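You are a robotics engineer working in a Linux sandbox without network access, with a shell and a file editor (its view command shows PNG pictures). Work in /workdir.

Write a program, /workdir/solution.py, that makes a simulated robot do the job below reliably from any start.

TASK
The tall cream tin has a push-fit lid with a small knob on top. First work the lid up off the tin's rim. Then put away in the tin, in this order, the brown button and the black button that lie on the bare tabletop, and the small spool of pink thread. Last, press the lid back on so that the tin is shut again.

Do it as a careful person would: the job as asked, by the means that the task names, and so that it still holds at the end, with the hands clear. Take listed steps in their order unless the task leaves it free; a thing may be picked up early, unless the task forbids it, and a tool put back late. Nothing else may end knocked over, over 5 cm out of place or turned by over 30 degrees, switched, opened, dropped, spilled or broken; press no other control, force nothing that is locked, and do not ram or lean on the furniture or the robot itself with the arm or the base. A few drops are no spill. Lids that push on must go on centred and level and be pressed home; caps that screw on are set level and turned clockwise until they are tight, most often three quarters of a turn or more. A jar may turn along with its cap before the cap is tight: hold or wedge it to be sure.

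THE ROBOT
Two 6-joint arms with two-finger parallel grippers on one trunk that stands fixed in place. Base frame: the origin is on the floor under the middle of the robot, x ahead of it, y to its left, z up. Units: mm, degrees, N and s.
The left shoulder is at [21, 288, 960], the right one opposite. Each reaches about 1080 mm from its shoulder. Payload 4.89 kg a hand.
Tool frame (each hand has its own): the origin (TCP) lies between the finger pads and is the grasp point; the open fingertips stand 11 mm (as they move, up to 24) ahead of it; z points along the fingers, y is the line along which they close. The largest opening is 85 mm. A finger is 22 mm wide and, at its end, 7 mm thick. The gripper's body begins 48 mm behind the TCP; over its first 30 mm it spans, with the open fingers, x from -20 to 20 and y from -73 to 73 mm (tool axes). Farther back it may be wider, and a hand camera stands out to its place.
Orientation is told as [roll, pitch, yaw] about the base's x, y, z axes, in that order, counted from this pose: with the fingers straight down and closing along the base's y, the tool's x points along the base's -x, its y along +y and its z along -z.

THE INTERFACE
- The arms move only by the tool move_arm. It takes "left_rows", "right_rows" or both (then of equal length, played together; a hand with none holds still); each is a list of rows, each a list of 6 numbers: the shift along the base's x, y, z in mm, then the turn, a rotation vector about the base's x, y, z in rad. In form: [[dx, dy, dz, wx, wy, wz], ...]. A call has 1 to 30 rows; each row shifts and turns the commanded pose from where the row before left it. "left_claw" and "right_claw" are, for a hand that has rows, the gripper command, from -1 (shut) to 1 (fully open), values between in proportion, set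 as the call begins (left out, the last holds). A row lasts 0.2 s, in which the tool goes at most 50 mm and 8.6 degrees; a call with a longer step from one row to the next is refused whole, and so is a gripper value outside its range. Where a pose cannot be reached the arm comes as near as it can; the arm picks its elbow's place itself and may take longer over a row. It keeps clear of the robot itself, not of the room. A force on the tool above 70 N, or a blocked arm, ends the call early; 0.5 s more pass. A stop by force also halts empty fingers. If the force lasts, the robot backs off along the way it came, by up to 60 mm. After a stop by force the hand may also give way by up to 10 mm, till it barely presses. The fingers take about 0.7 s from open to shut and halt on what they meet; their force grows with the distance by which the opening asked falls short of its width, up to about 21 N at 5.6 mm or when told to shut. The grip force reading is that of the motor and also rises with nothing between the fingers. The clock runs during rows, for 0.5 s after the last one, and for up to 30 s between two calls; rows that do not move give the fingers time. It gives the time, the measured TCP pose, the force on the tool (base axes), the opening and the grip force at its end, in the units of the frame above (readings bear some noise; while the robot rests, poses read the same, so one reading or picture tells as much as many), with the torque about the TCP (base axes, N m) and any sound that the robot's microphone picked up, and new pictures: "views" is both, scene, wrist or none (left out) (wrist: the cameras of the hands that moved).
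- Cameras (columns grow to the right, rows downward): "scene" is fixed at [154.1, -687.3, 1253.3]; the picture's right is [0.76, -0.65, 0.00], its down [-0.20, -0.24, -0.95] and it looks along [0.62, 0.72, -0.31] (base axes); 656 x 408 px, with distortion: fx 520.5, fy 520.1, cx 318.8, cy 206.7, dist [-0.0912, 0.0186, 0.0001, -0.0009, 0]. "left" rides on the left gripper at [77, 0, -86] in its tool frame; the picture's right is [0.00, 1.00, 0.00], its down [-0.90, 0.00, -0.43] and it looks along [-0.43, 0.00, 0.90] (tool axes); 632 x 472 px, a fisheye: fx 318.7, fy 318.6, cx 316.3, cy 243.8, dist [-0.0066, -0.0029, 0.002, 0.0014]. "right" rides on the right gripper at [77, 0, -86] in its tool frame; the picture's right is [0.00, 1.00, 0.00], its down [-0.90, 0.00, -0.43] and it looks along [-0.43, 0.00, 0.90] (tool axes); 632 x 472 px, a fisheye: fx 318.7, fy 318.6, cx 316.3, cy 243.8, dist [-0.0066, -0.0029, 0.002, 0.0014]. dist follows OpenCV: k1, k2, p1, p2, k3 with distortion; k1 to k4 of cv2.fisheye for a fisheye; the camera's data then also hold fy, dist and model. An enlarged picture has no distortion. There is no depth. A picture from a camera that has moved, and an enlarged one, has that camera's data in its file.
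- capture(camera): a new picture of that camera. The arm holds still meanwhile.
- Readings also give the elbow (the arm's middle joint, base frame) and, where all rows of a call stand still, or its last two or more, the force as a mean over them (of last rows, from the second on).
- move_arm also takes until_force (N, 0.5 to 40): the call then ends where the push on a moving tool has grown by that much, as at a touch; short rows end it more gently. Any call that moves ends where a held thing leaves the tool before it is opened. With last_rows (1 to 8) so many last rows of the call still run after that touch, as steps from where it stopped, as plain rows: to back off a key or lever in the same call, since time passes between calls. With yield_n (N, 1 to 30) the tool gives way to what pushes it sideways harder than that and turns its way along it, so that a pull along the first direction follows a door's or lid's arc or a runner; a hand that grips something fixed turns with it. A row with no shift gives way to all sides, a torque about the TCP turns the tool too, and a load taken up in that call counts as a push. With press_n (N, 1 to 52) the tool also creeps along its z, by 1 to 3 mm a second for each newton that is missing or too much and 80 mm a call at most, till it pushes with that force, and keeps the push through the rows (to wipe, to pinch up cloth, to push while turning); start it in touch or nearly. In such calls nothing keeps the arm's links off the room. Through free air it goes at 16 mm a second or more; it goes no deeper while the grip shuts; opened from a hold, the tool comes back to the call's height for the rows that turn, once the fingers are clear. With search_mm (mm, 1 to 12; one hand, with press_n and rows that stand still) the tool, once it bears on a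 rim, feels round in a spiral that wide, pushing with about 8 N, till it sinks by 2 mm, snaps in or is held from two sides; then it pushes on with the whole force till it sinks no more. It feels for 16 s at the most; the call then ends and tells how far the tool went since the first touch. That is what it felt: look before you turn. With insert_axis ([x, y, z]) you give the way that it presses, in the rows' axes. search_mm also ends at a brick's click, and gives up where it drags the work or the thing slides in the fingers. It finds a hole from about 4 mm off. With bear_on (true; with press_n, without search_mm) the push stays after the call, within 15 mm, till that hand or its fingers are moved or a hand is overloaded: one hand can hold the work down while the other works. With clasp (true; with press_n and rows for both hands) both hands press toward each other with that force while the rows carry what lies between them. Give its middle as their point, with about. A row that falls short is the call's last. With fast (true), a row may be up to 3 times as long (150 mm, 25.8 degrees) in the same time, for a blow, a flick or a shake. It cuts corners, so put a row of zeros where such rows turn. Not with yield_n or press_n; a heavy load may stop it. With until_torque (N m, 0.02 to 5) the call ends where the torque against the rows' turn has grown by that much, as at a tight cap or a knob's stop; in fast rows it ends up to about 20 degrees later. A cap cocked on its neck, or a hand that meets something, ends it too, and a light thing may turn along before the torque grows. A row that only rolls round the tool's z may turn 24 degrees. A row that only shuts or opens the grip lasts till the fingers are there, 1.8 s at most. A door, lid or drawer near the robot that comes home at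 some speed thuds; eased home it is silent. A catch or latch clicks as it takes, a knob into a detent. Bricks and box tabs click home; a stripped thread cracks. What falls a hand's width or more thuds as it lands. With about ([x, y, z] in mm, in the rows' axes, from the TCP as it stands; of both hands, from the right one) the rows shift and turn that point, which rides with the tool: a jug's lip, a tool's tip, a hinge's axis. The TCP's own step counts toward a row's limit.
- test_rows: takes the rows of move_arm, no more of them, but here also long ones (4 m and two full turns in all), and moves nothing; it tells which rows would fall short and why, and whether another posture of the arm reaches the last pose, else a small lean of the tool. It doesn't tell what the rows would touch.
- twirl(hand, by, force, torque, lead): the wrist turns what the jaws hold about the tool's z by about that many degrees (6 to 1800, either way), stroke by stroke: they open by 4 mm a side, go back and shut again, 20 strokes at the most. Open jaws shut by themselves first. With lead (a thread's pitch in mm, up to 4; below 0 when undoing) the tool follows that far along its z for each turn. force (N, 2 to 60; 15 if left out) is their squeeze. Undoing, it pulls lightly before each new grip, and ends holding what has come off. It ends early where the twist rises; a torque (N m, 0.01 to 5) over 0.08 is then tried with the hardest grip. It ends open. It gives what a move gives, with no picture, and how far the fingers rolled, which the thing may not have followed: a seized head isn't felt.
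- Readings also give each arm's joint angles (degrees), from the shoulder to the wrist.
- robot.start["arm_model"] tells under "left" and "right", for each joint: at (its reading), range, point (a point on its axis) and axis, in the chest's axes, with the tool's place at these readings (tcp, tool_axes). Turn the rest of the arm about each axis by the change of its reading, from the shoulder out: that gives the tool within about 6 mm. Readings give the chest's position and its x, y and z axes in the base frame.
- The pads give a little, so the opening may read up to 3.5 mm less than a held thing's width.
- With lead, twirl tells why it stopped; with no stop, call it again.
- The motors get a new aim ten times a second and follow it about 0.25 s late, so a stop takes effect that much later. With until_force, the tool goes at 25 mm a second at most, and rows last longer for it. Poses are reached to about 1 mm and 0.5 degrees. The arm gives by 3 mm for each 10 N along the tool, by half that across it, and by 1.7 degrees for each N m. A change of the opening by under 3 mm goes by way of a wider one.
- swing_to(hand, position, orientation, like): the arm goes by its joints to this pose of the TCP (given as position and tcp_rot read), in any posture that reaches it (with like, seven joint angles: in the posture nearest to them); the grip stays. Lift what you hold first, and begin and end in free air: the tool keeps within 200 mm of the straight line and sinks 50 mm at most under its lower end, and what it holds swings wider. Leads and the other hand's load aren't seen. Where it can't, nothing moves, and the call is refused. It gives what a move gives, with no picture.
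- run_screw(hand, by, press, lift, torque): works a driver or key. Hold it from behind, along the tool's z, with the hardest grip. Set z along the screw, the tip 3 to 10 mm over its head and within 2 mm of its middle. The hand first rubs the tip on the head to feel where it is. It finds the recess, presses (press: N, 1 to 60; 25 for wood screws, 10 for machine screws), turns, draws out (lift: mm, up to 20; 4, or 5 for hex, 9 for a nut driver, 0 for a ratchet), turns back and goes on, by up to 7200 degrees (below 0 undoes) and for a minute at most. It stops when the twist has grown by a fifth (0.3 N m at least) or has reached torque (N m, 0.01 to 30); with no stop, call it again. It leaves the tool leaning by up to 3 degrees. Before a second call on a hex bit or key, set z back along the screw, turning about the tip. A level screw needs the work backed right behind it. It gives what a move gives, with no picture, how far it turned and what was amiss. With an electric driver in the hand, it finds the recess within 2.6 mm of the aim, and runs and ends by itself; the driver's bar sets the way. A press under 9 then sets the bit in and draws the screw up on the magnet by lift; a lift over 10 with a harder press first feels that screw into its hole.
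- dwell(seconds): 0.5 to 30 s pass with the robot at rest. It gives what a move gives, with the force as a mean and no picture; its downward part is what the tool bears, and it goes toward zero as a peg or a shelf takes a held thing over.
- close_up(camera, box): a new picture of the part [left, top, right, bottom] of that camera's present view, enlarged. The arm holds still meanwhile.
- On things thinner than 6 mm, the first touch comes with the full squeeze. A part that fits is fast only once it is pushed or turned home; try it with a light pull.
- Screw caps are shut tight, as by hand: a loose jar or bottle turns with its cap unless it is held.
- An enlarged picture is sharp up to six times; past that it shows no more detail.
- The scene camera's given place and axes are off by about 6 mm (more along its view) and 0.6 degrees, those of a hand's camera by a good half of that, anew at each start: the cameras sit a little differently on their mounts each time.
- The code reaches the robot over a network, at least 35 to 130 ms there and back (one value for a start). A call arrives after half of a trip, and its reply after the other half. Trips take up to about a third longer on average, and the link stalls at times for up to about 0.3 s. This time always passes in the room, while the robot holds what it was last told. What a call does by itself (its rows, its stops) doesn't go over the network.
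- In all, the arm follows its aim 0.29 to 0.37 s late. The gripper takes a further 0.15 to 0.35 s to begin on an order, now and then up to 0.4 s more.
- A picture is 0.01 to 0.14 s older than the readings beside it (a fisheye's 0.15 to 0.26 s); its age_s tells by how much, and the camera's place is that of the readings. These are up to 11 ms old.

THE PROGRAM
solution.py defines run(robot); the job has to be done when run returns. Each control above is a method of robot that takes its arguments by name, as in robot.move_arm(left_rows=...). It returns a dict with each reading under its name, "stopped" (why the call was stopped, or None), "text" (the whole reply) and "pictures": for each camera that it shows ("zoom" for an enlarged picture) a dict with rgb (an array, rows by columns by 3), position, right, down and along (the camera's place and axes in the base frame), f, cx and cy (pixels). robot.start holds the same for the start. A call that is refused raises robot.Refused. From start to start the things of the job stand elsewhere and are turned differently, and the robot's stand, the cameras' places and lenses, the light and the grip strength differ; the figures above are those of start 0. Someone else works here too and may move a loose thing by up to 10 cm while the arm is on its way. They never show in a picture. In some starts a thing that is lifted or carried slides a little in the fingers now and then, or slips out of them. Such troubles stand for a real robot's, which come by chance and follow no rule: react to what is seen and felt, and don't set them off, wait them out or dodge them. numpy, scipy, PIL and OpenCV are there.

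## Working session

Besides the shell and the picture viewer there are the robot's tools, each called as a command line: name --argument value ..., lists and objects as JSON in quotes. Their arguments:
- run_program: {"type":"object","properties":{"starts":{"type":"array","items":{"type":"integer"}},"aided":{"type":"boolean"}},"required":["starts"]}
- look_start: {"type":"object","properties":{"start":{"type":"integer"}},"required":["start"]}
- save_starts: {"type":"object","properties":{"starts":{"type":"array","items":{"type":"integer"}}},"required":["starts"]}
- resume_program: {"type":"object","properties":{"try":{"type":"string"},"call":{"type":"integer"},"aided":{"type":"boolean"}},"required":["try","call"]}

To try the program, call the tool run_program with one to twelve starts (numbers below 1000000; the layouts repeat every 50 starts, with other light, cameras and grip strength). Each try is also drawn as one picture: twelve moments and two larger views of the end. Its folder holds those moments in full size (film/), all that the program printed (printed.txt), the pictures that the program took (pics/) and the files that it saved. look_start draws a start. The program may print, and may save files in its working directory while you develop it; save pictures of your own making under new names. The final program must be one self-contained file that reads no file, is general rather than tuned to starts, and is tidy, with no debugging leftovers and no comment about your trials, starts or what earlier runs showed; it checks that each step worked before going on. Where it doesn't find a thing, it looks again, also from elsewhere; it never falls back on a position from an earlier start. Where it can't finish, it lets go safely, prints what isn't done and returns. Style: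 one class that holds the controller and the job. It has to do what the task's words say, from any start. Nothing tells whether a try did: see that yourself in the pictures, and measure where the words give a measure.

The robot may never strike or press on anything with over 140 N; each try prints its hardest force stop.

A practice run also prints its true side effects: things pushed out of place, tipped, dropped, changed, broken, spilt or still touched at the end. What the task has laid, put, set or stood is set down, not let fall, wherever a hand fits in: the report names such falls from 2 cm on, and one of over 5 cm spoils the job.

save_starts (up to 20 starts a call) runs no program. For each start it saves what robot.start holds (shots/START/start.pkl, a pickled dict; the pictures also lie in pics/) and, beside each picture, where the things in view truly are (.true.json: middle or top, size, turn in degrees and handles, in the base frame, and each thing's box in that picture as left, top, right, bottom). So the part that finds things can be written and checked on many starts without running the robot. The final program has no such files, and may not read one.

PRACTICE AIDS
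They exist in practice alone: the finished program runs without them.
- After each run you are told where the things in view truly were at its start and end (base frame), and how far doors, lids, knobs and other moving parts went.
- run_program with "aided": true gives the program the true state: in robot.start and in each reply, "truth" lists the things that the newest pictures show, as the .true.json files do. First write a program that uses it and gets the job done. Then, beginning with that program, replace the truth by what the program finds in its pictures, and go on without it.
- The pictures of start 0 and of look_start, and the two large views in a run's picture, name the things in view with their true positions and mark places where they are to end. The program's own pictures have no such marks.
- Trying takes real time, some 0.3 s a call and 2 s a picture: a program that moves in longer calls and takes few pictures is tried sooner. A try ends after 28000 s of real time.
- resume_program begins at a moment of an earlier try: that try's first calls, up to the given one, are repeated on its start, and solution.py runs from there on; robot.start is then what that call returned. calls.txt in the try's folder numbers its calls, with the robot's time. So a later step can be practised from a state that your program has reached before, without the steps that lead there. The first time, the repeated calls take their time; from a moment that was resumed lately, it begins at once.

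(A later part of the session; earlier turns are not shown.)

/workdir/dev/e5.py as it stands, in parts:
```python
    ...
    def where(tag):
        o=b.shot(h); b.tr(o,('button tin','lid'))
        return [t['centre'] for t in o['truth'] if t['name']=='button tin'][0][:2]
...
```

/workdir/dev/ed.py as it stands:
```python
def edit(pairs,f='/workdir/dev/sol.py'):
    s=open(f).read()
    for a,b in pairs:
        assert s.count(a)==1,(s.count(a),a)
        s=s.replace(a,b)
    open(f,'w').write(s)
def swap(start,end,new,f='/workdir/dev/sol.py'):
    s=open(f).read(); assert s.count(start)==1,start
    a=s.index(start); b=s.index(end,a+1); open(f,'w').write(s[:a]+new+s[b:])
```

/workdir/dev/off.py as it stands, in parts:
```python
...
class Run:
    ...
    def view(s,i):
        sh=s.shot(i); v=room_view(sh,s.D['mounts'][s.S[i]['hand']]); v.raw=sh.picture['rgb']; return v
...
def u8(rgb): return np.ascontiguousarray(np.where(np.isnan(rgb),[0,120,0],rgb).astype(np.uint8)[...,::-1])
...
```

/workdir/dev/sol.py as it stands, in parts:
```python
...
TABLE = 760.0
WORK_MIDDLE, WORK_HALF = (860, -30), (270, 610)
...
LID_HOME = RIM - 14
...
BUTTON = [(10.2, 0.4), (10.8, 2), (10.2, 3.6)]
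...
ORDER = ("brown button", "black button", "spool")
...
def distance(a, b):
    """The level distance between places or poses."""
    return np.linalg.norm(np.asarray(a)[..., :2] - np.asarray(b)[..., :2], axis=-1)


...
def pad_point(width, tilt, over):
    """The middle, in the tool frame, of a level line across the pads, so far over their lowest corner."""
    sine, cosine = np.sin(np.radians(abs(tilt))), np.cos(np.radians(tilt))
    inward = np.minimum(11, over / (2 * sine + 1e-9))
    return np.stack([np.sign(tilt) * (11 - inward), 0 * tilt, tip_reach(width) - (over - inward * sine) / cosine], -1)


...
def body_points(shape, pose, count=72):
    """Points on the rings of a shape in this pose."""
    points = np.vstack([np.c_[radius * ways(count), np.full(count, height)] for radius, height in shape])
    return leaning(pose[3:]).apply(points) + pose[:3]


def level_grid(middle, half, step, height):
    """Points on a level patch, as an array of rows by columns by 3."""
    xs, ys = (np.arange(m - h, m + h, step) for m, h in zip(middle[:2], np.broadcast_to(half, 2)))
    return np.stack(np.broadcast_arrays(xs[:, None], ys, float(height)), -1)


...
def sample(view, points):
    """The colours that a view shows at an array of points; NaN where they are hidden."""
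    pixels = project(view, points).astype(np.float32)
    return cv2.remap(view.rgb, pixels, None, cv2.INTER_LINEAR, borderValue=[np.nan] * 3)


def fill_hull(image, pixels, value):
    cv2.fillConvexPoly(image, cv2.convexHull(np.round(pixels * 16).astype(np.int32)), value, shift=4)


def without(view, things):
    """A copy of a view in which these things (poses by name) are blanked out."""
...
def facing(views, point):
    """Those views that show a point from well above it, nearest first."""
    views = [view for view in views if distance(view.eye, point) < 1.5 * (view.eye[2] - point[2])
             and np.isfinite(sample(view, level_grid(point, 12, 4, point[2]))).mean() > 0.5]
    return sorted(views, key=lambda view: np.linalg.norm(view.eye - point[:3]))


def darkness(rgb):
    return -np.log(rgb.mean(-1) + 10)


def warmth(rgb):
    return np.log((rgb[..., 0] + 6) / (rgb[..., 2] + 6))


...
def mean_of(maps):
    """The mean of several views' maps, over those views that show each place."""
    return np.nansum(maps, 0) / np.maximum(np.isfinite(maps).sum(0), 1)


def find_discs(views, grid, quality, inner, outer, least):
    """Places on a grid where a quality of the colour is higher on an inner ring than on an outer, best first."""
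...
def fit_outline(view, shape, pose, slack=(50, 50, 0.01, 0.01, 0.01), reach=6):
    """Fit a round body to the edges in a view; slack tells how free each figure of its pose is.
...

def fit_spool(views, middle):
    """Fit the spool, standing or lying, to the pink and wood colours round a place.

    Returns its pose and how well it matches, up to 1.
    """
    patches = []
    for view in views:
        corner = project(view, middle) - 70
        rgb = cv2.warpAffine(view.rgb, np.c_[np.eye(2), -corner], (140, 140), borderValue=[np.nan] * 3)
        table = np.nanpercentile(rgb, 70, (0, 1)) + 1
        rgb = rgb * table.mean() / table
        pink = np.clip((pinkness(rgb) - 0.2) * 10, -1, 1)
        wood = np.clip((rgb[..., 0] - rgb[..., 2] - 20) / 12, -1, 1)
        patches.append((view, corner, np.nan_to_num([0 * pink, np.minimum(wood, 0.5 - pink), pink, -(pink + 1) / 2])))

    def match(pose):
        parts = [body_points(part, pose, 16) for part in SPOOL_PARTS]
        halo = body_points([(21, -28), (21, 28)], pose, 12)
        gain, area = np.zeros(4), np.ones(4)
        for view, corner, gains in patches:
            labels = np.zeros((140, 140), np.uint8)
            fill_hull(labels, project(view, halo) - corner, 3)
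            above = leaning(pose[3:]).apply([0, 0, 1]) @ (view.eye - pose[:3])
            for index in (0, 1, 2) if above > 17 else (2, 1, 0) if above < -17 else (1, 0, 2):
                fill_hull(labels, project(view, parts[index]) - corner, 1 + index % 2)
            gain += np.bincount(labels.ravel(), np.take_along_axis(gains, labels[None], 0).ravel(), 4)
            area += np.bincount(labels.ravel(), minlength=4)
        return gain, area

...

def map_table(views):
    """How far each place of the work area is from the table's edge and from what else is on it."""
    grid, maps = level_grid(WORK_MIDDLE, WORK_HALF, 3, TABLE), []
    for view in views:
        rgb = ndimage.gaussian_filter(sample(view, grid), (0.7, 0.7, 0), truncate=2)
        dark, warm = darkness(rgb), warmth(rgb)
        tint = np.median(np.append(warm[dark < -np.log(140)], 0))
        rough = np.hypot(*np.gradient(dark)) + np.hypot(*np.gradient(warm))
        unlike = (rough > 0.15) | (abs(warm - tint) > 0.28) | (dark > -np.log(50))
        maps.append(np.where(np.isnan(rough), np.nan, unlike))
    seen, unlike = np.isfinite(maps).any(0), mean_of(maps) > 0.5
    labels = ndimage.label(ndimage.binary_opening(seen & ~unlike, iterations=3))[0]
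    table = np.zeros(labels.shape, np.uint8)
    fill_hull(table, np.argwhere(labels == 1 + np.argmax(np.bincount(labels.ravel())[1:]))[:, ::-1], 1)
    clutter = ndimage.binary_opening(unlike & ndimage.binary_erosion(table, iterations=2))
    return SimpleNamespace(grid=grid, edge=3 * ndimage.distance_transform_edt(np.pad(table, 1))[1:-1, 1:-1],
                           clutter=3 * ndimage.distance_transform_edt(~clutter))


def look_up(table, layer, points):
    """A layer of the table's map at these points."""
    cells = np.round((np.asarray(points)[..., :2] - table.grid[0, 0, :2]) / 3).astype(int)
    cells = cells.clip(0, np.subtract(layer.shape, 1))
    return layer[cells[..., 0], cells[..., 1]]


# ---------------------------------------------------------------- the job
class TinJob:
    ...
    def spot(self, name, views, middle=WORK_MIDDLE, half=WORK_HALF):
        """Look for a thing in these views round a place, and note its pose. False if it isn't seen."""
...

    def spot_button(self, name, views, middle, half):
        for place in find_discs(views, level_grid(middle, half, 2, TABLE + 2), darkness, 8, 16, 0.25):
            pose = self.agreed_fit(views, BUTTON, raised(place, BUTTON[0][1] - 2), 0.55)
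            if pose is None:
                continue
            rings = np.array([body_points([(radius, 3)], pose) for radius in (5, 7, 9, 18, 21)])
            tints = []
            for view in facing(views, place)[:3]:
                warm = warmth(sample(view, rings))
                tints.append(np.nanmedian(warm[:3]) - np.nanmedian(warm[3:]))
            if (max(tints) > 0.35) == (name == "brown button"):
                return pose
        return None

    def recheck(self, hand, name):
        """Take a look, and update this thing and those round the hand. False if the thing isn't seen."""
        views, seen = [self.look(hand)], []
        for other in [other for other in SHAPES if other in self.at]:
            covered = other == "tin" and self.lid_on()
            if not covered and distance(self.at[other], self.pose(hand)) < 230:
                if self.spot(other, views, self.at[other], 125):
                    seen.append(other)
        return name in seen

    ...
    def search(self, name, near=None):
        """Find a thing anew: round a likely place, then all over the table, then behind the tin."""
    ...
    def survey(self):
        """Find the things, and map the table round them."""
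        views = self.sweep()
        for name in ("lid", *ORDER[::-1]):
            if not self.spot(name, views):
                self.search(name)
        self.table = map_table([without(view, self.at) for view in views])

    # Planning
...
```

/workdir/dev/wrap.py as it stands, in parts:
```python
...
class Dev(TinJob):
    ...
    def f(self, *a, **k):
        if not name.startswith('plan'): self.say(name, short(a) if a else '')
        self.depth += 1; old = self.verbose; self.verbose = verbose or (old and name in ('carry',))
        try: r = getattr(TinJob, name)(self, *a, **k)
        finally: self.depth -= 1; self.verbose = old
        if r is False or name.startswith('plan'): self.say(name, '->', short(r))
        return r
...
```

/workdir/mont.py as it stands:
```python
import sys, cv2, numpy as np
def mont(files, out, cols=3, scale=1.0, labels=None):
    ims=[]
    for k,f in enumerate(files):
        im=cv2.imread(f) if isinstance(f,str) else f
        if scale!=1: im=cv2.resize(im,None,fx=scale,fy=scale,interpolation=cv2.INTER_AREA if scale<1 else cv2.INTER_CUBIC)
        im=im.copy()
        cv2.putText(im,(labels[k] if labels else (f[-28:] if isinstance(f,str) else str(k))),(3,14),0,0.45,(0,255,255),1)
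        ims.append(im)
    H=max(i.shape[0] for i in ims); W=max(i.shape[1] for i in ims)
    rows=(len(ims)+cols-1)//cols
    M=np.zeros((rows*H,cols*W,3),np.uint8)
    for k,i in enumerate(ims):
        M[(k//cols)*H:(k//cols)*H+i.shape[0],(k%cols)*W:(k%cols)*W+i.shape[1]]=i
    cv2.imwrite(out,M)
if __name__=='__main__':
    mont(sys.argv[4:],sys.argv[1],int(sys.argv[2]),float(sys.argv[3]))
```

View /workdir/view/a.jpg

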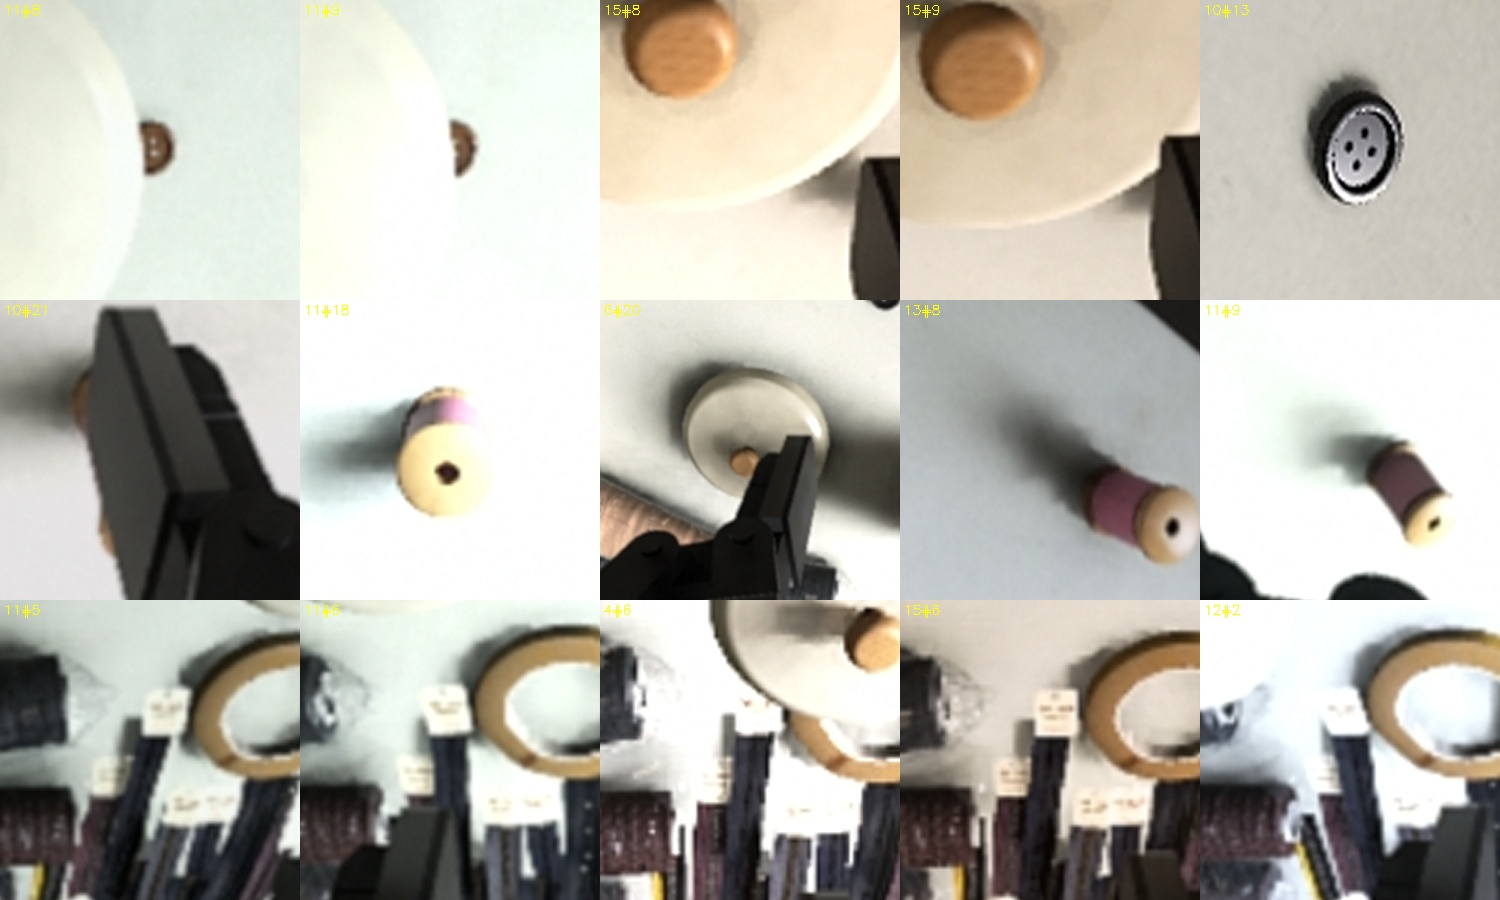

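View /workdir/view/b.jpg

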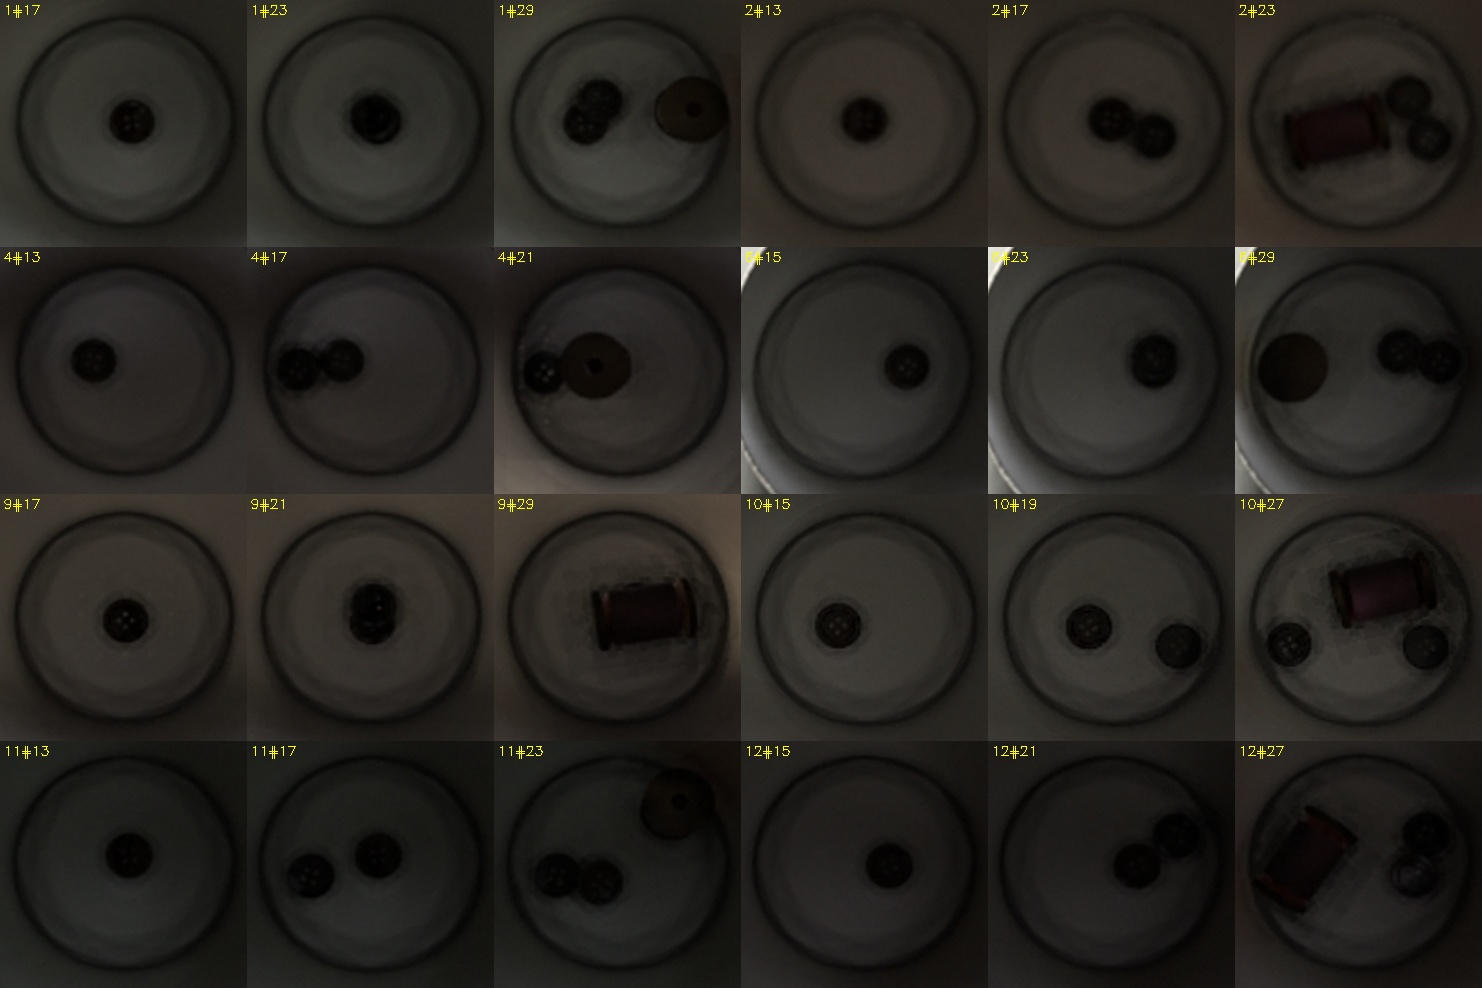

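```bash
cd /workdir; cat >> dev/off.py <<'E'
def runs(*pats): return [Run(p.split('/')[1]) for q in pats for p in sorted(glob.glob(f'runs/{q}*/log.pkl'))]
def true_at(truth):
    """poses by name from a truth list"""
    at={}
    for t in truth:
        c=np.array(t['centre'],float)
        if t['name']=='button tin': at['tin']=np.r_[c[:2],TABLE,0,0]
        if t['name']=='lid': at['lid']=np.r_[c[:2],c[2]-22,0,0]
        if t['name']=='thread spool': at['spool']=np.r_[c,0,0]
    return at
E
cat > dev/t13.py <<'E'
from off import *
def feats(v,p):
    pose,share=fit_outline(v,BUTTON,np.r_[p[:2],TABLE,0,0])
    d=darkness(sample(v,np.array([body_points([(r,h)],pose,32) for r,h in ((4,3),(7,3),(9,3),(14,2),(19,0),(25,0),(31,0))])))
    c=d[1:3].max(0)-d[3]; 
    out=d[4:]; ref=np.nanpercentile(out,30)
    return pose,share,np.nanpercentile(c,50),np.nanpercentile(c,30),np.nanmean(np.where(np.isnan(out),np.nan,abs(out-ref)<.35)),np.nanmedian(d[1:3].max(0))-ref
rows=[]
for r in runs(*sys.argv[1:]):
    sets=[(list(range(8)),WORK_MIDDLE,WORK_HALF,r.D['truth'])]+[([i],r.S[i]['pose'],200,r.S[i]['truth']) for i in range(8,len(r.S)) if not r.S[i]['load'] and len([t for t in r.S[i]['truth'] if t['name']=='button' and t['centre'][2]<764])]
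    for I,m,h,T in sets:
        at=true_at(T)
        if len(I)>1: at['lid']=np.r_[at['tin'][:2],LID_HOME,0,0]
        if len(I)==1: at={k:v for k,v in r.S[I[0]]['at'].items() if 'button' not in k}
        W=[without(r.view(i),at) for i in I]; B=[np.array(t['centre']) for t in T if t['name']=='button' and t['centre'][2]<764]
        P=find_discs(W,level_grid(m,h,2,TABLE+2),darkness,8,16,.12); got=set()
        for p,s in zip(P,find_discs.s):
            N=facing(W,p)[:3]
            if not N: continue
            F=[feats(v,p) for v in N]; k=int(np.argmin([distance(b,p) for b in B])); ok=distance(B[k],p)<6
            if ok: got.add(k)
            rows.append((ok,r.name,I[-1],p[:2],s,np.median([f[1:] for f in F],0)))
        for k,b in enumerate(B):
            if k not in got and facing(W,b) and (len(I)>1 or distance(b,m)<150): print('nocand',r.name,I[-1],b)
pickle.dump(rows,open('/tmp/b.pkl','wb'))
E
time python3 dev/t13.py 013 014; python3 - <<'E'
import pickle,numpy as np
np.set_printoptions(precision=2,suppress=True,linewidth=200)
R=pickle.load(open('/tmp/b.pkl','rb'))
for sv in (1,0):
  for ok in (1,0):
    X=np.array([[r[4],*r[5]] for r in R if r[0]==ok and (r[2]==7)==sv]); print('survey' if sv else 'single',ok,len(X)); print(np.nanpercentile(X,[0,2,10,50] if ok else [50,90,98,100],axis=0))
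E
```

```text
survey 1 32
[[0.32 0.88 0.89 0.5  0.57 0.97]
 [0.44 0.92 0.92 0.72 0.67 0.98]
 [0.55 0.96 0.95 0.89 0.9  1.  ]
 [0.64 1.   1.25 1.15 1.   1.31]]
survey 0 96
[[0.31 0.62 0.4  0.14 0.64 0.88]
 [0.5  0.73 0.64 0.38 0.82 1.58]
 [0.8  0.79 0.77 0.51 0.99 1.64]
 [0.93 0.85 0.91 0.67 1.   1.73]]
single 1 151
[[0.13 0.65 0.55 0.2  0.6  0.67]
 [0.24 0.71 0.92 0.41 0.61 1.04]
 [0.74 0.83 1.02 0.93 0.93 1.12]
 [1.   0.94 1.57 1.37 1.   1.62]]
single 0 591
[[0.23 0.56 0.28 0.12 0.6  0.96]
 [0.46 0.69 0.6  0.36 0.84 1.59]
 [0.61 0.79 0.78 0.54 0.98 2.01]
 [0.79 0.94 1.49 1.36 1.   2.51]]
real	0m50.727s
user	0m48.262s
sys	0m3.145s
```

```bash
cd /workdir; python3 - <<'E'
import pickle,numpy as np
np.set_printoptions(precision=2,suppress=True,linewidth=200)
R=pickle.load(open('/tmp/b.pkl','rb'))
f=lambda r: r[5][0]*min(r[5][1],1.2)*r[5][3]
print('true'); 
for r in sorted([r for r in R if r[0]],key=f)[:12]: print(r[1:],round(f(r),2))
print('false')
for r in sorted([r for r in R if not r[0]],key=f)[::-1][:14]: print(r[1:],round(f(r),2))
E
```

```text
true
('013_start0', 11, array([700.3, 198.6]), np.float64(0.5394322666697794), array([0.74, 1.08, 0.39, 0.61, 1.24])) 0.49
('013_start3', 8, array([ 764.7, -121.8]), np.float64(0.41687107404009704), array([1.  , 0.55, 0.52, 0.9 , 0.67])) 0.49
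('013_start3', 9, array([ 764.7, -122.5]), np.float64(0.4500210938986975), array([0.97, 0.58, 0.54, 0.9 , 0.69])) 0.51
('013_start0', 10, array([699.9, 197.9]), np.float64(0.5168405352711873), array([0.83, 1.  , 0.37, 0.61, 1.18])) 0.51
('013_start0', 7, array([698., 198.]), np.float64(0.3158146449615766), array([0.88, 0.89, 0.5 , 0.74, 0.99])) 0.58
('013_start8', 11, array([875.5,  -9.4]), np.float64(0.22750315285730544), array([0.71, 0.85, 0.2 , 1.  , 0.9 ])) 0.6
('014_start4', 7, array([652., 146.]), np.float64(0.5539680961761146), array([0.99, 1.67, 1.21, 0.57, 1.87])) 0.68
('014_start4', 10, array([652.6, 145.4]), np.float64(1.0110865880029236), array([0.94, 1.77, 1.37, 0.6 , 1.95])) 0.68
('014_start4', 11, array([651.4, 146.2]), np.float64(1.1856844953757288), array([1.  , 1.77, 1.45, 0.61, 2.01])) 0.74
('014_start4', 14, array([653.1, 145.2]), np.float64(0.8725872366182144), array([0.99, 1.73, 1.25, 0.66, 1.91])) 0.78
('014_start2', 11, array([865.8, -89.8]), np.float64(0.7718166902002652), array([0.65, 1.55, 1.34, 1.  , 1.8 ])) 0.78
('014_start4', 15, array([652.3, 145.6]), np.float64(1.1615609568034224), array([1.  , 1.76, 1.53, 0.66, 1.9 ])) 0.79
false
('014_start2', 9, array([864.4, -94.2]), np.float64(0.12844914067179955), array([0.89, 1.49, 1.36, 1.  , 1.68])) 1.07
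('013_start0', 14, array([1013.7,  234.4]), np.float64(0.43673226665965603), array([0.69, 1.2 , 0.83, 1.  , 1.41])) 0.83
('014_start4', 14, array([745.1, 283.2]), np.float64(0.4500481622672783), array([0.88, 0.76, 0.49, 0.83, 1.16])) 0.55
('013_start8', 13, array([1047.5,  138.6]), np.float64(0.20196204441664628), array([0.94, 0.53, 0.48, 0.9 , 0.88])) 0.44
('014_start15', 7, array([1118.,  -60.]), np.float64(0.9301128553586475), array([0.76, 0.89, 0.51, 0.65, 1.73])) 0.44
('014_start2', 7, array([1118., -108.]), np.float64(0.5451554501409914), array([0.79, 0.91, 0.67, 0.6 , 1.63])) 0.44
('013_start8', 11, array([687.5, -35.4]), np.float64(0.167701385492701), array([0.74, 0.77, 0.17, 0.69, 1.75])) 0.39
('014_start4', 10, array([746.6, 279.4]), np.float64(0.5011400307553), array([0.74, 0.56, 0.35, 0.93, 0.9 ])) 0.38
('014_start13', 11, array([712.6,  81.9]), np.float64(0.5569726278956659), array([0.63, 0.75, 0.47, 0.79, 1.19])) 0.38
('014_start4', 8, array([1031.,   45.]), np.float64(0.39716647061830934), array([0.69, 0.77, 0.36, 0.7 , 1.02])) 0.37
('014_start11', 10, array([922.1, 104.4]), np.float64(0.3655638094624176), array([0.58, 0.79, 0.65, 0.81, 1.24])) 0.37
('014_start12', 7, array([776., 400.]), np.float64(0.2960196033956049), array([0.85, 0.49, 0.41, 0.89, 1.02])) 0.37
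('013_start8', 14, array([883. , 102.2]), np.float64(0.3141405245003836), array([0.78, 0.56, 0.48, 0.84, 1.01])) 0.37
('014_start4', 11, array([745.4, 280.2]), np.float64(0.4865656397952176), array([0.73, 0.54, 0.44, 0.92, 0.97])) 0.36
```

```bash
cd /workdir; cat > /tmp/e2.py <<'E'
from ed import *
swap('    def spot_button(self','    def recheck(self','''    def spot_button(self, name, views, middle, half):
        found = []
        for place in find_discs(views, level_grid(middle, half, 2, TABLE + 2), darkness, 8, 16, 0.15):
            ratings = [rate_button(view, place, self.table) for view in facing(views, place)[:3]]
            if ratings:
                poses, scores, tints = (np.array(values) for values in zip(*ratings))
                known = name in self.at and distance(place, self.at[name]) < 8
                if (tints.max() > 0.35) == (name == "brown button"):
                    found.append((np.median(scores) + 0.25 * known, np.median(poses, 0)))
        score, pose = max(found, key=lambda entry: entry[0], default=(0, None))
        return pose if score > 0.55 else None

''')
edit([('''def fit_spool(views, middle):''','''def rate_button(view, place, table):
    """Fit a button near a place. Returns its pose, how much it is like one on bare table, and how brown it is."""
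    pose, share = fit_outline(view, BUTTON, np.r_[place[:2], TABLE, 0, 0])
    rings = np.array([body_points([ring], pose, 32) for ring in [(7, 3), (9, 3), (13.5, 2), (19, 0), (25, 0), (31, 0)]])
    rgb = np.where(look_up(table, table.edge, rings)[..., None] > 4, sample(view, rings), np.nan)
    dark, warm = darkness(rgb), warmth(rgb)
    if np.isfinite(dark[1] - dark[2]).sum() < 12 or np.isnan(dark[3:]).all():
        return pose, 0, 0
    inner, around = np.fmax(dark[0], dark[1]), dark[3:][np.isfinite(dark[3:])]
    plain = np.percentile(around, 30)
    step, depth = np.nanmedian(inner - dark[2]), np.nanmedian(inner) - plain
    score = share * np.mean(abs(around - plain) < 0.35) * np.clip(step / max(0.9 * depth, 0.6), 0, 1) ** 2
    return pose, score, np.nanmedian(warm[:2]) - np.nanmedian(warm[3:])


def fit_spool(views, middle):'''),
('''        for name in ("lid", *ORDER[::-1]):
            if not self.spot(name, views):
                self.search(name)
        self.table = map_table([without(view, self.at) for view in views])
''','''        for names in (("lid", "spool"), ORDER[:2]):
            for name in names:
                if not self.spot(name, views):
                    self.search(name)
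            self.table = map_table([without(view, self.at) for view in views])
'''),
('inward = np.minimum(11, over / (2 * sine + 1e-9))','inward = np.clip((over - 0.8) / (2 * sine + 1e-9), 3, 11)'),
])
E
PYTHONPATH=dev python3 /tmp/e2.py
cat > dev/t13.py <<'E'
from off import *
rows=[]
for r in runs(*sys.argv[1:]):
    sets=[(list(range(8)),WORK_MIDDLE,WORK_HALF,r.D['truth'])]+[([i],r.S[i]['pose'],200,r.S[i]['truth']) for i in range(8,len(r.S)) if not r.S[i]['load'] and len([t for t in r.S[i]['truth'] if t['name']=='button' and t['centre'][2]<764])]
    for I,m,h,T in sets:
        at=true_at(T)
        if len(I)>1: at['lid']=np.r_[at['tin'][:2],LID_HOME,0,0]
        if len(I)==1: at={k:v for k,v in r.S[I[0]]['at'].items() if 'button' not in k}
        W=[without(r.view(i),at) for i in I]; B=[np.array(t['centre']) for t in T if t['name']=='button' and t['centre'][2]<764]
        if len(I)>1: table=map_table(W)
        P=find_discs(W,level_grid(m,h,2,TABLE+2),darkness,8,16,.15); got=set()
        for p,s in zip(P,find_discs.s):
            N=facing(W,p)[:3]
            if not N: continue
            F=[rate_button(v,p,table) for v in N]; q=np.median([f[0] for f in F],0); k=int(np.argmin([distance(b,q) for b in B])); ok=distance(B[k],q)<7
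            if ok: got.add(k)
            rows.append((ok,r.name,I[-1],q[:2],round(float(s),2),round(float(np.median([f[1] for f in F])),2),np.array([f[2] for f in F]),round(float(distance(B[k],q)),1)))
        for k,b in enumerate(B):
            if k not in got and facing(W,b) and (len(I)>1 or distance(b,m)<150): print('nocand',r.name,I[-1],b)
print('true'); 
for r in sorted([r for r in rows if r[0]],key=lambda r:r[5])[:10]: print(*r[1:])
print('false')
for r in sorted([r for r in rows if not r[0]],key=lambda r:-r[5])[:10]: print(*r[1:])
print('tints',np.sort([r[6].max() for r in rows if r[0]])[::3])
E
python3 dev/t13.py 013 014
```

```text
true
013_start0 11 [700.43 198.95] 0.54 0.41 [0.61] 1.1
013_start0 10 [699.67 197.87] 0.52 0.43 [0.76] 2.2
014_start2 11 [865.63 -87.34] 0.77 0.55 [0.01] 0.5
013_start0 7 [699.05 199.53] 0.32 0.58 [0.8  0.72 0.68] 1.1
014_start10 11 [799.36  93.84] 0.45 0.68 [-0.06] 2.7
014_start10 13 [798.46  94.09] 0.54 0.68 [-0.06] 3.2
013_start3 18 [892.59 295.46] 1.3 0.69 [-0.03] 0.6
013_start7 11 [698.04   8.13] 0.24 0.7 [-0.04] 1.4
014_start12 11 [927.01 341.69] 1.4 0.7 [-0.1] 1.3
013_start8 11 [875.9   -7.45] 0.23 0.71 [-0.05] 3.4
false
014_start14 7 [1071.57 -633.37] 0.42 0.6 [-0.04] 618.8
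013_start0 14 [1014.94  231.44] 0.44 0.54 [0.59] 177.4
014_start10 7 [1073.5 -629.7] 0.3 0.38 [-0.1] 676.0
013_start0 19 [861.69 259.91] 0.23 0.36 [0.08] 235.2
014_start4 14 [746.02 286.35] 0.45 0.35 [0.09] 168.9
014_start4 8 [1033.52   45.78] 0.4 0.33 [-0.1] 361.0
013_start7 7 [ 972.13 -633.92] 0.41 0.31 [-0.06 -0.07 -0.02] 512.3
013_start8 13 [1047.03  146.21] 0.2 0.31 [0.07] 227.6
014_start4 7 [745.33 275.56] 0.43 0.3 [0.1  0.07 0.06] 148.4
014_start5 7 [832.   240.76] 0.39 0.3 [0.08 0.06 0.06] 104.4
tints [-0.18 -0.15 -0.11 -0.1  -0.09 -0.07 -0.06 -0.06 -0.05 -0.05 -0.04 -0.04 -0.04 -0.03 -0.03 -0.03 -0.03 -0.02 -0.02 -0.01 -0.01 -0.    0.    0.01  0.02  0.02  0.03  0.04  0.04  0.05  0.05  0.07  0.11
  0.18  0.32  0.39  0.47  0.53  0.55  0.62  0.63  0.67  0.7   0.71  0.73  0.75  0.76  0.77  0.77  0.78  0.81  0.81  0.82  0.83  0.83  0.85  0.86  0.87  0.88  0.89  0.91]
```

```bash
cd /workdir; cat >> dev/t13.py <<'E'
for r in rows:
    if r[0] and .1<r[6].max()<.5: print(*r[1:])
E
python3 dev/t13.py 013 014 | tail -14; python3 - <<'E'
import sys; sys.path.insert(0,'dev')
from off import *
r=Run('013_start0'); at=true_at(r.D['truth']); at['lid']=np.r_[at['tin'][:2],LID_HOME,0,0]
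table=map_table([without(r.view(i),at) for i in range(8)])
xs=np.arange(684,712,2.); P=np.c_[xs,xs*0+225,xs*0+760]
print(xs); print(look_up(table,table.edge,P)); 
for i in (0,10,11): print(sample(r.view(i),P[None])[0].mean(-1).round())
E
```

```text
013_start7 7 [697.22   8.54] 0.93 1.0 [0.01 0.03 0.12] 0.5
013_start8 7 [874.2   -5.92] 0.77 1.0 [0.04 0.09 0.11] 2.6
014_start1 7 [949.15 212.3 ] 0.57 1.0 [0.22 0.32 0.32] 2.9
014_start1 18 [948.11 213.88] 1.29 1.0 [0.18] 1.1
014_start10 8 [905.04  27.66] 0.24 0.99 [0.39] 2.7
014_start10 9 [905.13  27.78] 0.3 0.95 [0.37] 2.8
014_start15 7 [861.64 298.95] 0.71 1.0 [0.16 0.08 0.07] 0.4
014_start2 8 [ 783.28 -165.53] 0.82 0.88 [0.47] 0.9
014_start2 9 [ 783.   -165.42] 0.79 0.97 [0.45] 1.1
014_start4 8 [684.19 139.11] 0.8 0.75 [0.5] 1.2
014_start4 9 [683.74 139.62] 0.8 0.71 [0.48] 1.3
014_start5 8 [771.74 152.71] 0.71 0.96 [0.39] 3.4
014_start5 9 [771.81 152.4 ] 0.7 0.88 [0.33] 3.7
014_start9 7 [783.34  24.05] 1.0 1.0 [0.02 0.02 0.1 ] 1.0
[684. 686. 688. 690. 692. 694. 696. 698. 700. 702. 704. 706. 708. 710.]
[ 96.  99. 102. 102. 105. 108. 108. 111. 114. 114. 117. 120. 120. 123.]
[103. 103. 109. 193. 255. 255. 255. 255. 255. 255. 255. 255. 254. 254.]
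[ 35.  36.  33.  68. 166. 201. 208. 210. 209. 210. 209. 210. 211. 212.]
[112. 116. 120.  87. 154. 206. 217. 222. 219. 222. 221. 220. 220. 223.]
```

```bash
cd /workdir; cat > dev/t14.py <<'E'
from off import *
ims=[];L=[]
for r in runs(*sys.argv[1:]):
    at=true_at(r.D['truth']); at['lid']=np.r_[at['tin'][:2],LID_HOME,0,0]
    W=[without(r.view(i),at) for i in range(8)]; t=map_table(W)
    im=u8(mean_of([sample(v,t.grid) for v in W])); im[(t.edge>0)&(t.edge<5)]=(0,0,255); im[(t.clutter>0)&(t.clutter<5)]=(255,0,0)
    ims.append(np.ascontiguousarray(im[::-1,::-1])); L.append(r.name)
mont(ims,'view/a.jpg',4,1,L)
E
python3 dev/t14.py 013 014; python3 - <<'E'
import sys; sys.path.insert(0,'dev')
from off import *
for n,I,p in [('014_start1',range(8),(948,215)),('014_start1',[18,19],(948,215)),('014_start15',range(8),(862,299)),('014_start10',[8,9],(905,25)),('014_start5',[8,9],(771,156)),('013_start3',[8,9],(766,-123)),('014_start2',[8],(784,-165))]:
    r=Run(n); p=np.r_[p,760.]
    for v in facing([r.view(i) for i in I],p)[:3]:
        pose,_=fit_outline(v,BUTTON,np.r_[p,0,0]); a=sample(v,np.array([body_points([(q,3)],pose,32) for q in (5,7,9)])).reshape(-1,3); b=sample(v,np.array([body_points([(q,0)],pose,32) for q in (19,25)])).reshape(-1,3)
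        print(n,np.nanmedian(a,0).round(),np.nanmedian(b,0).round(),np.nanpercentile(warmth(a),[25,50,75,90]))
E
```

```text
014_start1 [94. 88. 73.] [255. 255. 255.] [0.19 0.23 0.27 0.29]
014_start1 [66. 59. 46.] [255. 255. 255.] [0.24 0.32 0.36 0.41]
014_start1 [54. 46. 36.] [255. 255. 254.] [0.25 0.33 0.35 0.38]
014_start1 [35. 34. 33.] [255. 254. 238.] [0.06 0.07 0.09 0.11]
014_start1 [41. 37. 33.] [255. 255. 242.] [0.16 0.19 0.25 0.32]
014_start15 [67. 56. 48.] [255. 249. 230.] [0.24 0.29 0.38 0.42]
014_start15 [38. 35. 33.] [222. 211. 192.] [0.16 0.2  0.23 0.25]
014_start15 [34. 31. 28.] [210. 200. 183.] [0.15 0.18 0.22 0.24]
014_start10 [117.  87.  74.] [214. 211. 202.] [0.35 0.41 0.46 0.52]
014_start10 [110.  84.  68.] [210. 207. 198.] [0.4  0.44 0.49 0.59]
014_start5 [74. 55. 42.] [157. 161. 152.] [0.35 0.47 0.53 0.56]
014_start5 [66. 48. 36.] [146. 150. 140.] [0.31 0.49 0.58 0.61]
013_start3 [106.  86.  70.] [162. 159. 146.] [0.36 0.38 0.42 0.48]
013_start3 [103.  84.  71.] [158. 156. 143.] [0.32 0.34 0.39 0.43]
014_start2 [86. 57. 40.] [204. 194. 177.] [0.51 0.73 0.82 0.87]
```

View /workdir/view/a.jpg

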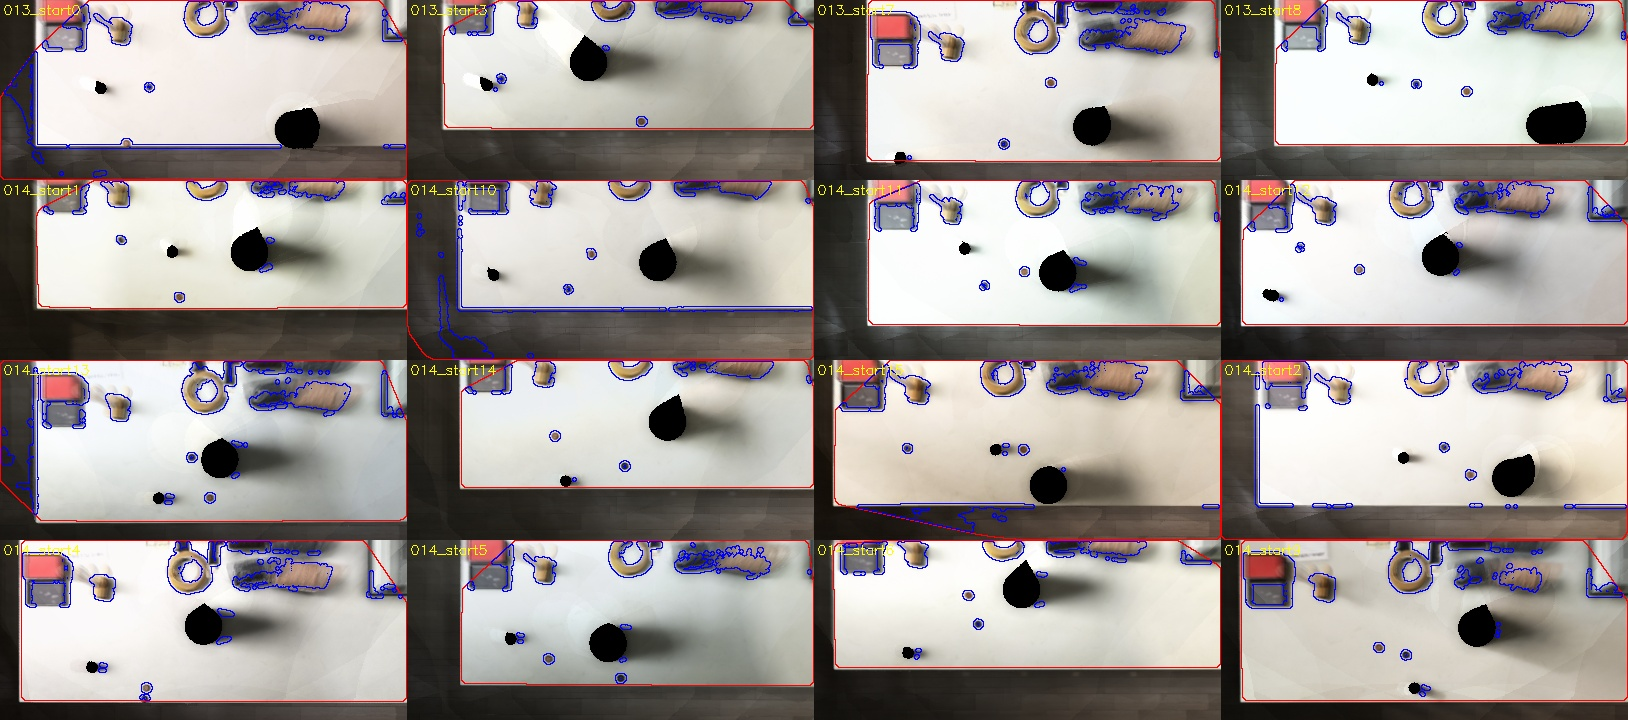

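```bash
cd /workdir; cat > /tmp/e3.py <<'E'
from ed import *
swap('def map_table(views):','def look_up(','''def map_table(views):
    """How far each place of the work area is from the table's edge and from what else is on it."""
    grid, bright, unlike = level_grid(WORK_MIDDLE, WORK_HALF, 3, TABLE), [], []
    for view in views:
        rgb = ndimage.gaussian_filter(sample(view, grid), (0.7, 0.7, 0), truncate=2)
        dark, warm = darkness(rgb), warmth(rgb)
        shade = dark - np.nanpercentile(dark, 15)
        rough = np.hypot(*np.gradient(dark)) + np.hypot(*np.gradient(warm))
        tint = abs(warm - np.median(warm[shade < 0.3]))
        bright.append(np.exp(-shade))
        unlike.append(np.where(np.isnan(rough), np.nan, (rough > 0.15) | (tint > 0.28) | (shade > 1.4)))
    labels, sizes = patches(ndimage.binary_opening(mean_of(bright) > 0.65, iterations=3))
    table = np.zeros(labels.shape, np.uint8)
    fill_hull(table, np.argwhere(labels == np.argmax(sizes))[:, ::-1], 1)
    labels, sizes = patches((mean_of(unlike) > 0.5) & ndimage.binary_erosion(table, iterations=4))
    return SimpleNamespace(grid=grid, edge=3 * ndimage.distance_transform_edt(np.pad(table, 1))[1:-1, 1:-1],
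                           clutter=3 * ndimage.distance_transform_edt(sizes[labels] < 110))


def patches(mask):
    """The connected patches of a mask: each cell's label, and each label's size."""
    labels = ndimage.label(mask)[0]
    return labels, np.bincount(labels.ravel(), mask.ravel())


''')
edit([('patches = []','crops = []'),('patches.append(','crops.append('),('gains in patches','gains in crops'),
('''                known = name in self.at and distance(place, self.at[name]) < 8
                if (tints.max() > 0.35) == (name == "brown button"):
                    found.append((np.median(scores) + 0.25 * known, np.median(poses, 0)))
''','''                pose, hue = np.median(poses, 0), (tints.max() - 0.42) * (1 if name == "brown button" else -1)
                known = [other for other in self.at if distance(pose, self.at[other]) < 8]
                trust = 0.25 if name in known else -0.3 if known else 0
                found.append((np.median(scores) + 4 * min(hue, 0) + trust, pose))
'''),
('return pose if score > 0.55 else None','return pose if score > 0.62 else None'),
])
E
PYTHONPATH=dev python3 /tmp/e3.py; python3 dev/t14.py 013 014; python3 dev/t13.py 013 014 | head -22
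cat > dev/t15.py <<'E'
from off import *
rows=[]
for r in runs(*sys.argv[1:]):
    sets=[(list(range(8)),WORK_MIDDLE,WORK_HALF,r.D['truth'])]+[([i],r.S[i]['pose'],200,r.S[i]['truth']) for i in range(8,len(r.S)) if not r.S[i]['load'] and 'spool' in r.S[i]['at'] and distance(r.S[i]['at']['spool'],r.S[i]['pose'])<230]
    for I,m,h,T in sets:
        at=true_at(T); sp=at.pop('spool',None)
        if sp is None: continue
        if len(I)>1: at['lid']=np.r_[at['tin'][:2],LID_HOME,0,0]
        else: at={k:v for k,v in r.S[I[0]]['at'].items() if k in('tin','lid')}
        W=[without(r.view(i),at) for i in I]
        P=find_discs(W,level_grid(m,h,2,TABLE+16),pinkness,5,30,.04)[:4]; S=list(find_discs.s[:4]); got=0
        if len(I)==1: P=[r.S[I[0]]['at']['spool'][:3],*P]; S=[0]+S
        for p,s in zip(P,S):
            N=facing(W,p)[:3]
            if not N: continue
            q,mt=fit_spool(N,p); ok=distance(q,sp)<6; 
            if ok and got: continue
            got|=ok
            rows.append((ok,r.name,I[-1],q,round(float(s),2),round(float(mt),2),round(float(distance(q,sp)),1)))
        if not got and facing(W,sp): print('nocand',r.name,I[-1],sp)
print('true'); 
for r in sorted([r for r in rows if r[0]],key=lambda r:r[5])[:12]: print(*r[1:])
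print('false')
for r in sorted([r for r in rows if not r[0]],key=lambda r:-r[5])[:10]: print(*r[1:])
print('errs',np.percentile([r[6] for r in rows if r[0]],[50,90,100]))
E
python3 dev/t15.py 013 014
```

```text
true
014_start2 11 [865.63 -87.34] 0.77 0.55 [0.01] 0.5
014_start10 11 [799.36  93.84] 0.45 0.68 [-0.06] 2.7
014_start10 13 [798.46  94.09] 0.54 0.68 [-0.06] 3.2
013_start3 18 [892.59 295.46] 1.3 0.69 [-0.03] 0.6
013_start7 11 [698.04   8.13] 0.24 0.7 [-0.04] 1.4
014_start12 11 [927.01 341.69] 1.4 0.7 [-0.1] 1.3
013_start8 11 [875.9   -7.45] 0.23 0.71 [-0.05] 3.4
014_start4 9 [683.74 139.62] 0.8 0.71 [0.48] 1.3
014_start15 11 [859.17 -48.15] 0.81 0.72 [0.63] 0.2
013_start3 17 [892.39 295.76] 0.93 0.73 [0.04] 1.0
false
014_start14 7 [1071.57 -633.37] 0.42 0.58 [-0.05] 618.8
013_start0 14 [1014.94  231.44] 0.44 0.54 [0.59] 177.4
014_start10 7 [1073.5 -629.7] 0.3 0.37 [-0.11] 676.0
013_start0 19 [861.69 259.91] 0.23 0.36 [0.08] 235.2
014_start4 14 [746.02 286.35] 0.45 0.35 [0.09] 168.9
014_start4 8 [1033.52   45.78] 0.4 0.33 [-0.1] 361.0
013_start7 7 [ 972.13 -633.92] 0.41 0.31 [-0.06 -0.07 -0.01] 512.3
013_start8 13 [1047.03  146.21] 0.2 0.31 [0.07] 227.6
014_start4 7 [745.33 275.56] 0.43 0.3 [0.1  0.07 0.06] 148.4
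014_start5 7 [832.   240.76] 0.39 0.3 [0.08 0.06 0.06] 104.4
nocand 014_start13 7 [714. 104. 781.   0.   0.]
true
014_start11 7 [921.45 123.66 781.5    0.    -0.  ] 0.19 -0.28 3.4
014_start1 10 [911.78  62.69 781.5    0.    -0.  ] 0.07 0.11 0.4
014_start11 10 [923.87 128.78 781.5    0.    -0.  ] 0.14 0.12 2.6
013_start0 7 [862.59 275.52 781.5    0.    -0.  ] 0.29 0.18 1.5
014_start11 18 [920.87 125.72 781.5    0.     0.  ] 0.0 0.19 1.7
013_start8 7 [885.83 121.52 781.5    0.    -0.  ] 0.21 0.2 4.1
013_start8 14 [891.23 129.04 781.5    0.    -0.  ] 0.4 0.21 5.2
014_start12 7 [780.12 421.68 781.5    0.    -0.  ] 0.29 0.25 1.6
014_start13 15 [710.62 105.87 781.5    0.     0.  ] 0.39 0.3 3.9
014_start9 15 [681.62  -0.48 781.5    0.     0.  ] 0.34 0.31 2.4
013_start0 17 [862.79 276.81 781.5    0.     0.  ] 0.0 0.43 0.3
014_start1 7 [912.99  61.2  781.5    0.    -0.  ] 0.31 0.43 2.1
false
013_start8 17 [1080.01  164.77  774.    -89.73    7.02] 0.06 0.85 196.1
014_start4 19 [1066.76  235.89  774.    -88.93   13.84] 0.05 0.78 327.7
014_start13 13 [960.33 -47.33 781.5    0.    -0.  ] 0.05 0.65 289.1
014_start12 16 [1067.94  463.62  774.     -8.04   89.64] 0.56 0.4 289.8
014_start9 27 [1005.48   56.97  774.    -86.05  -26.36] 0.71 0.39 224.6
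014_start9 27 [1010.92   53.56  774.     89.87    4.81] 0.7 0.36 228.1
013_start0 13 [1106.12  227.31  774.     89.17  -12.17] 0.14 0.31 248.1
014_start1 18 [881.82 188.82 781.5   -0.     0.  ] 0.09 0.31 129.4
013_start0 24 [1072.04  412.65  774.     -4.63   89.88] 0.35 0.3 249.2
014_start14 11 [726.56  94.22 774.    89.98  -2.1 ] 0.06 0.29 39.4
errs [1.   2.58 5.2 ]
```

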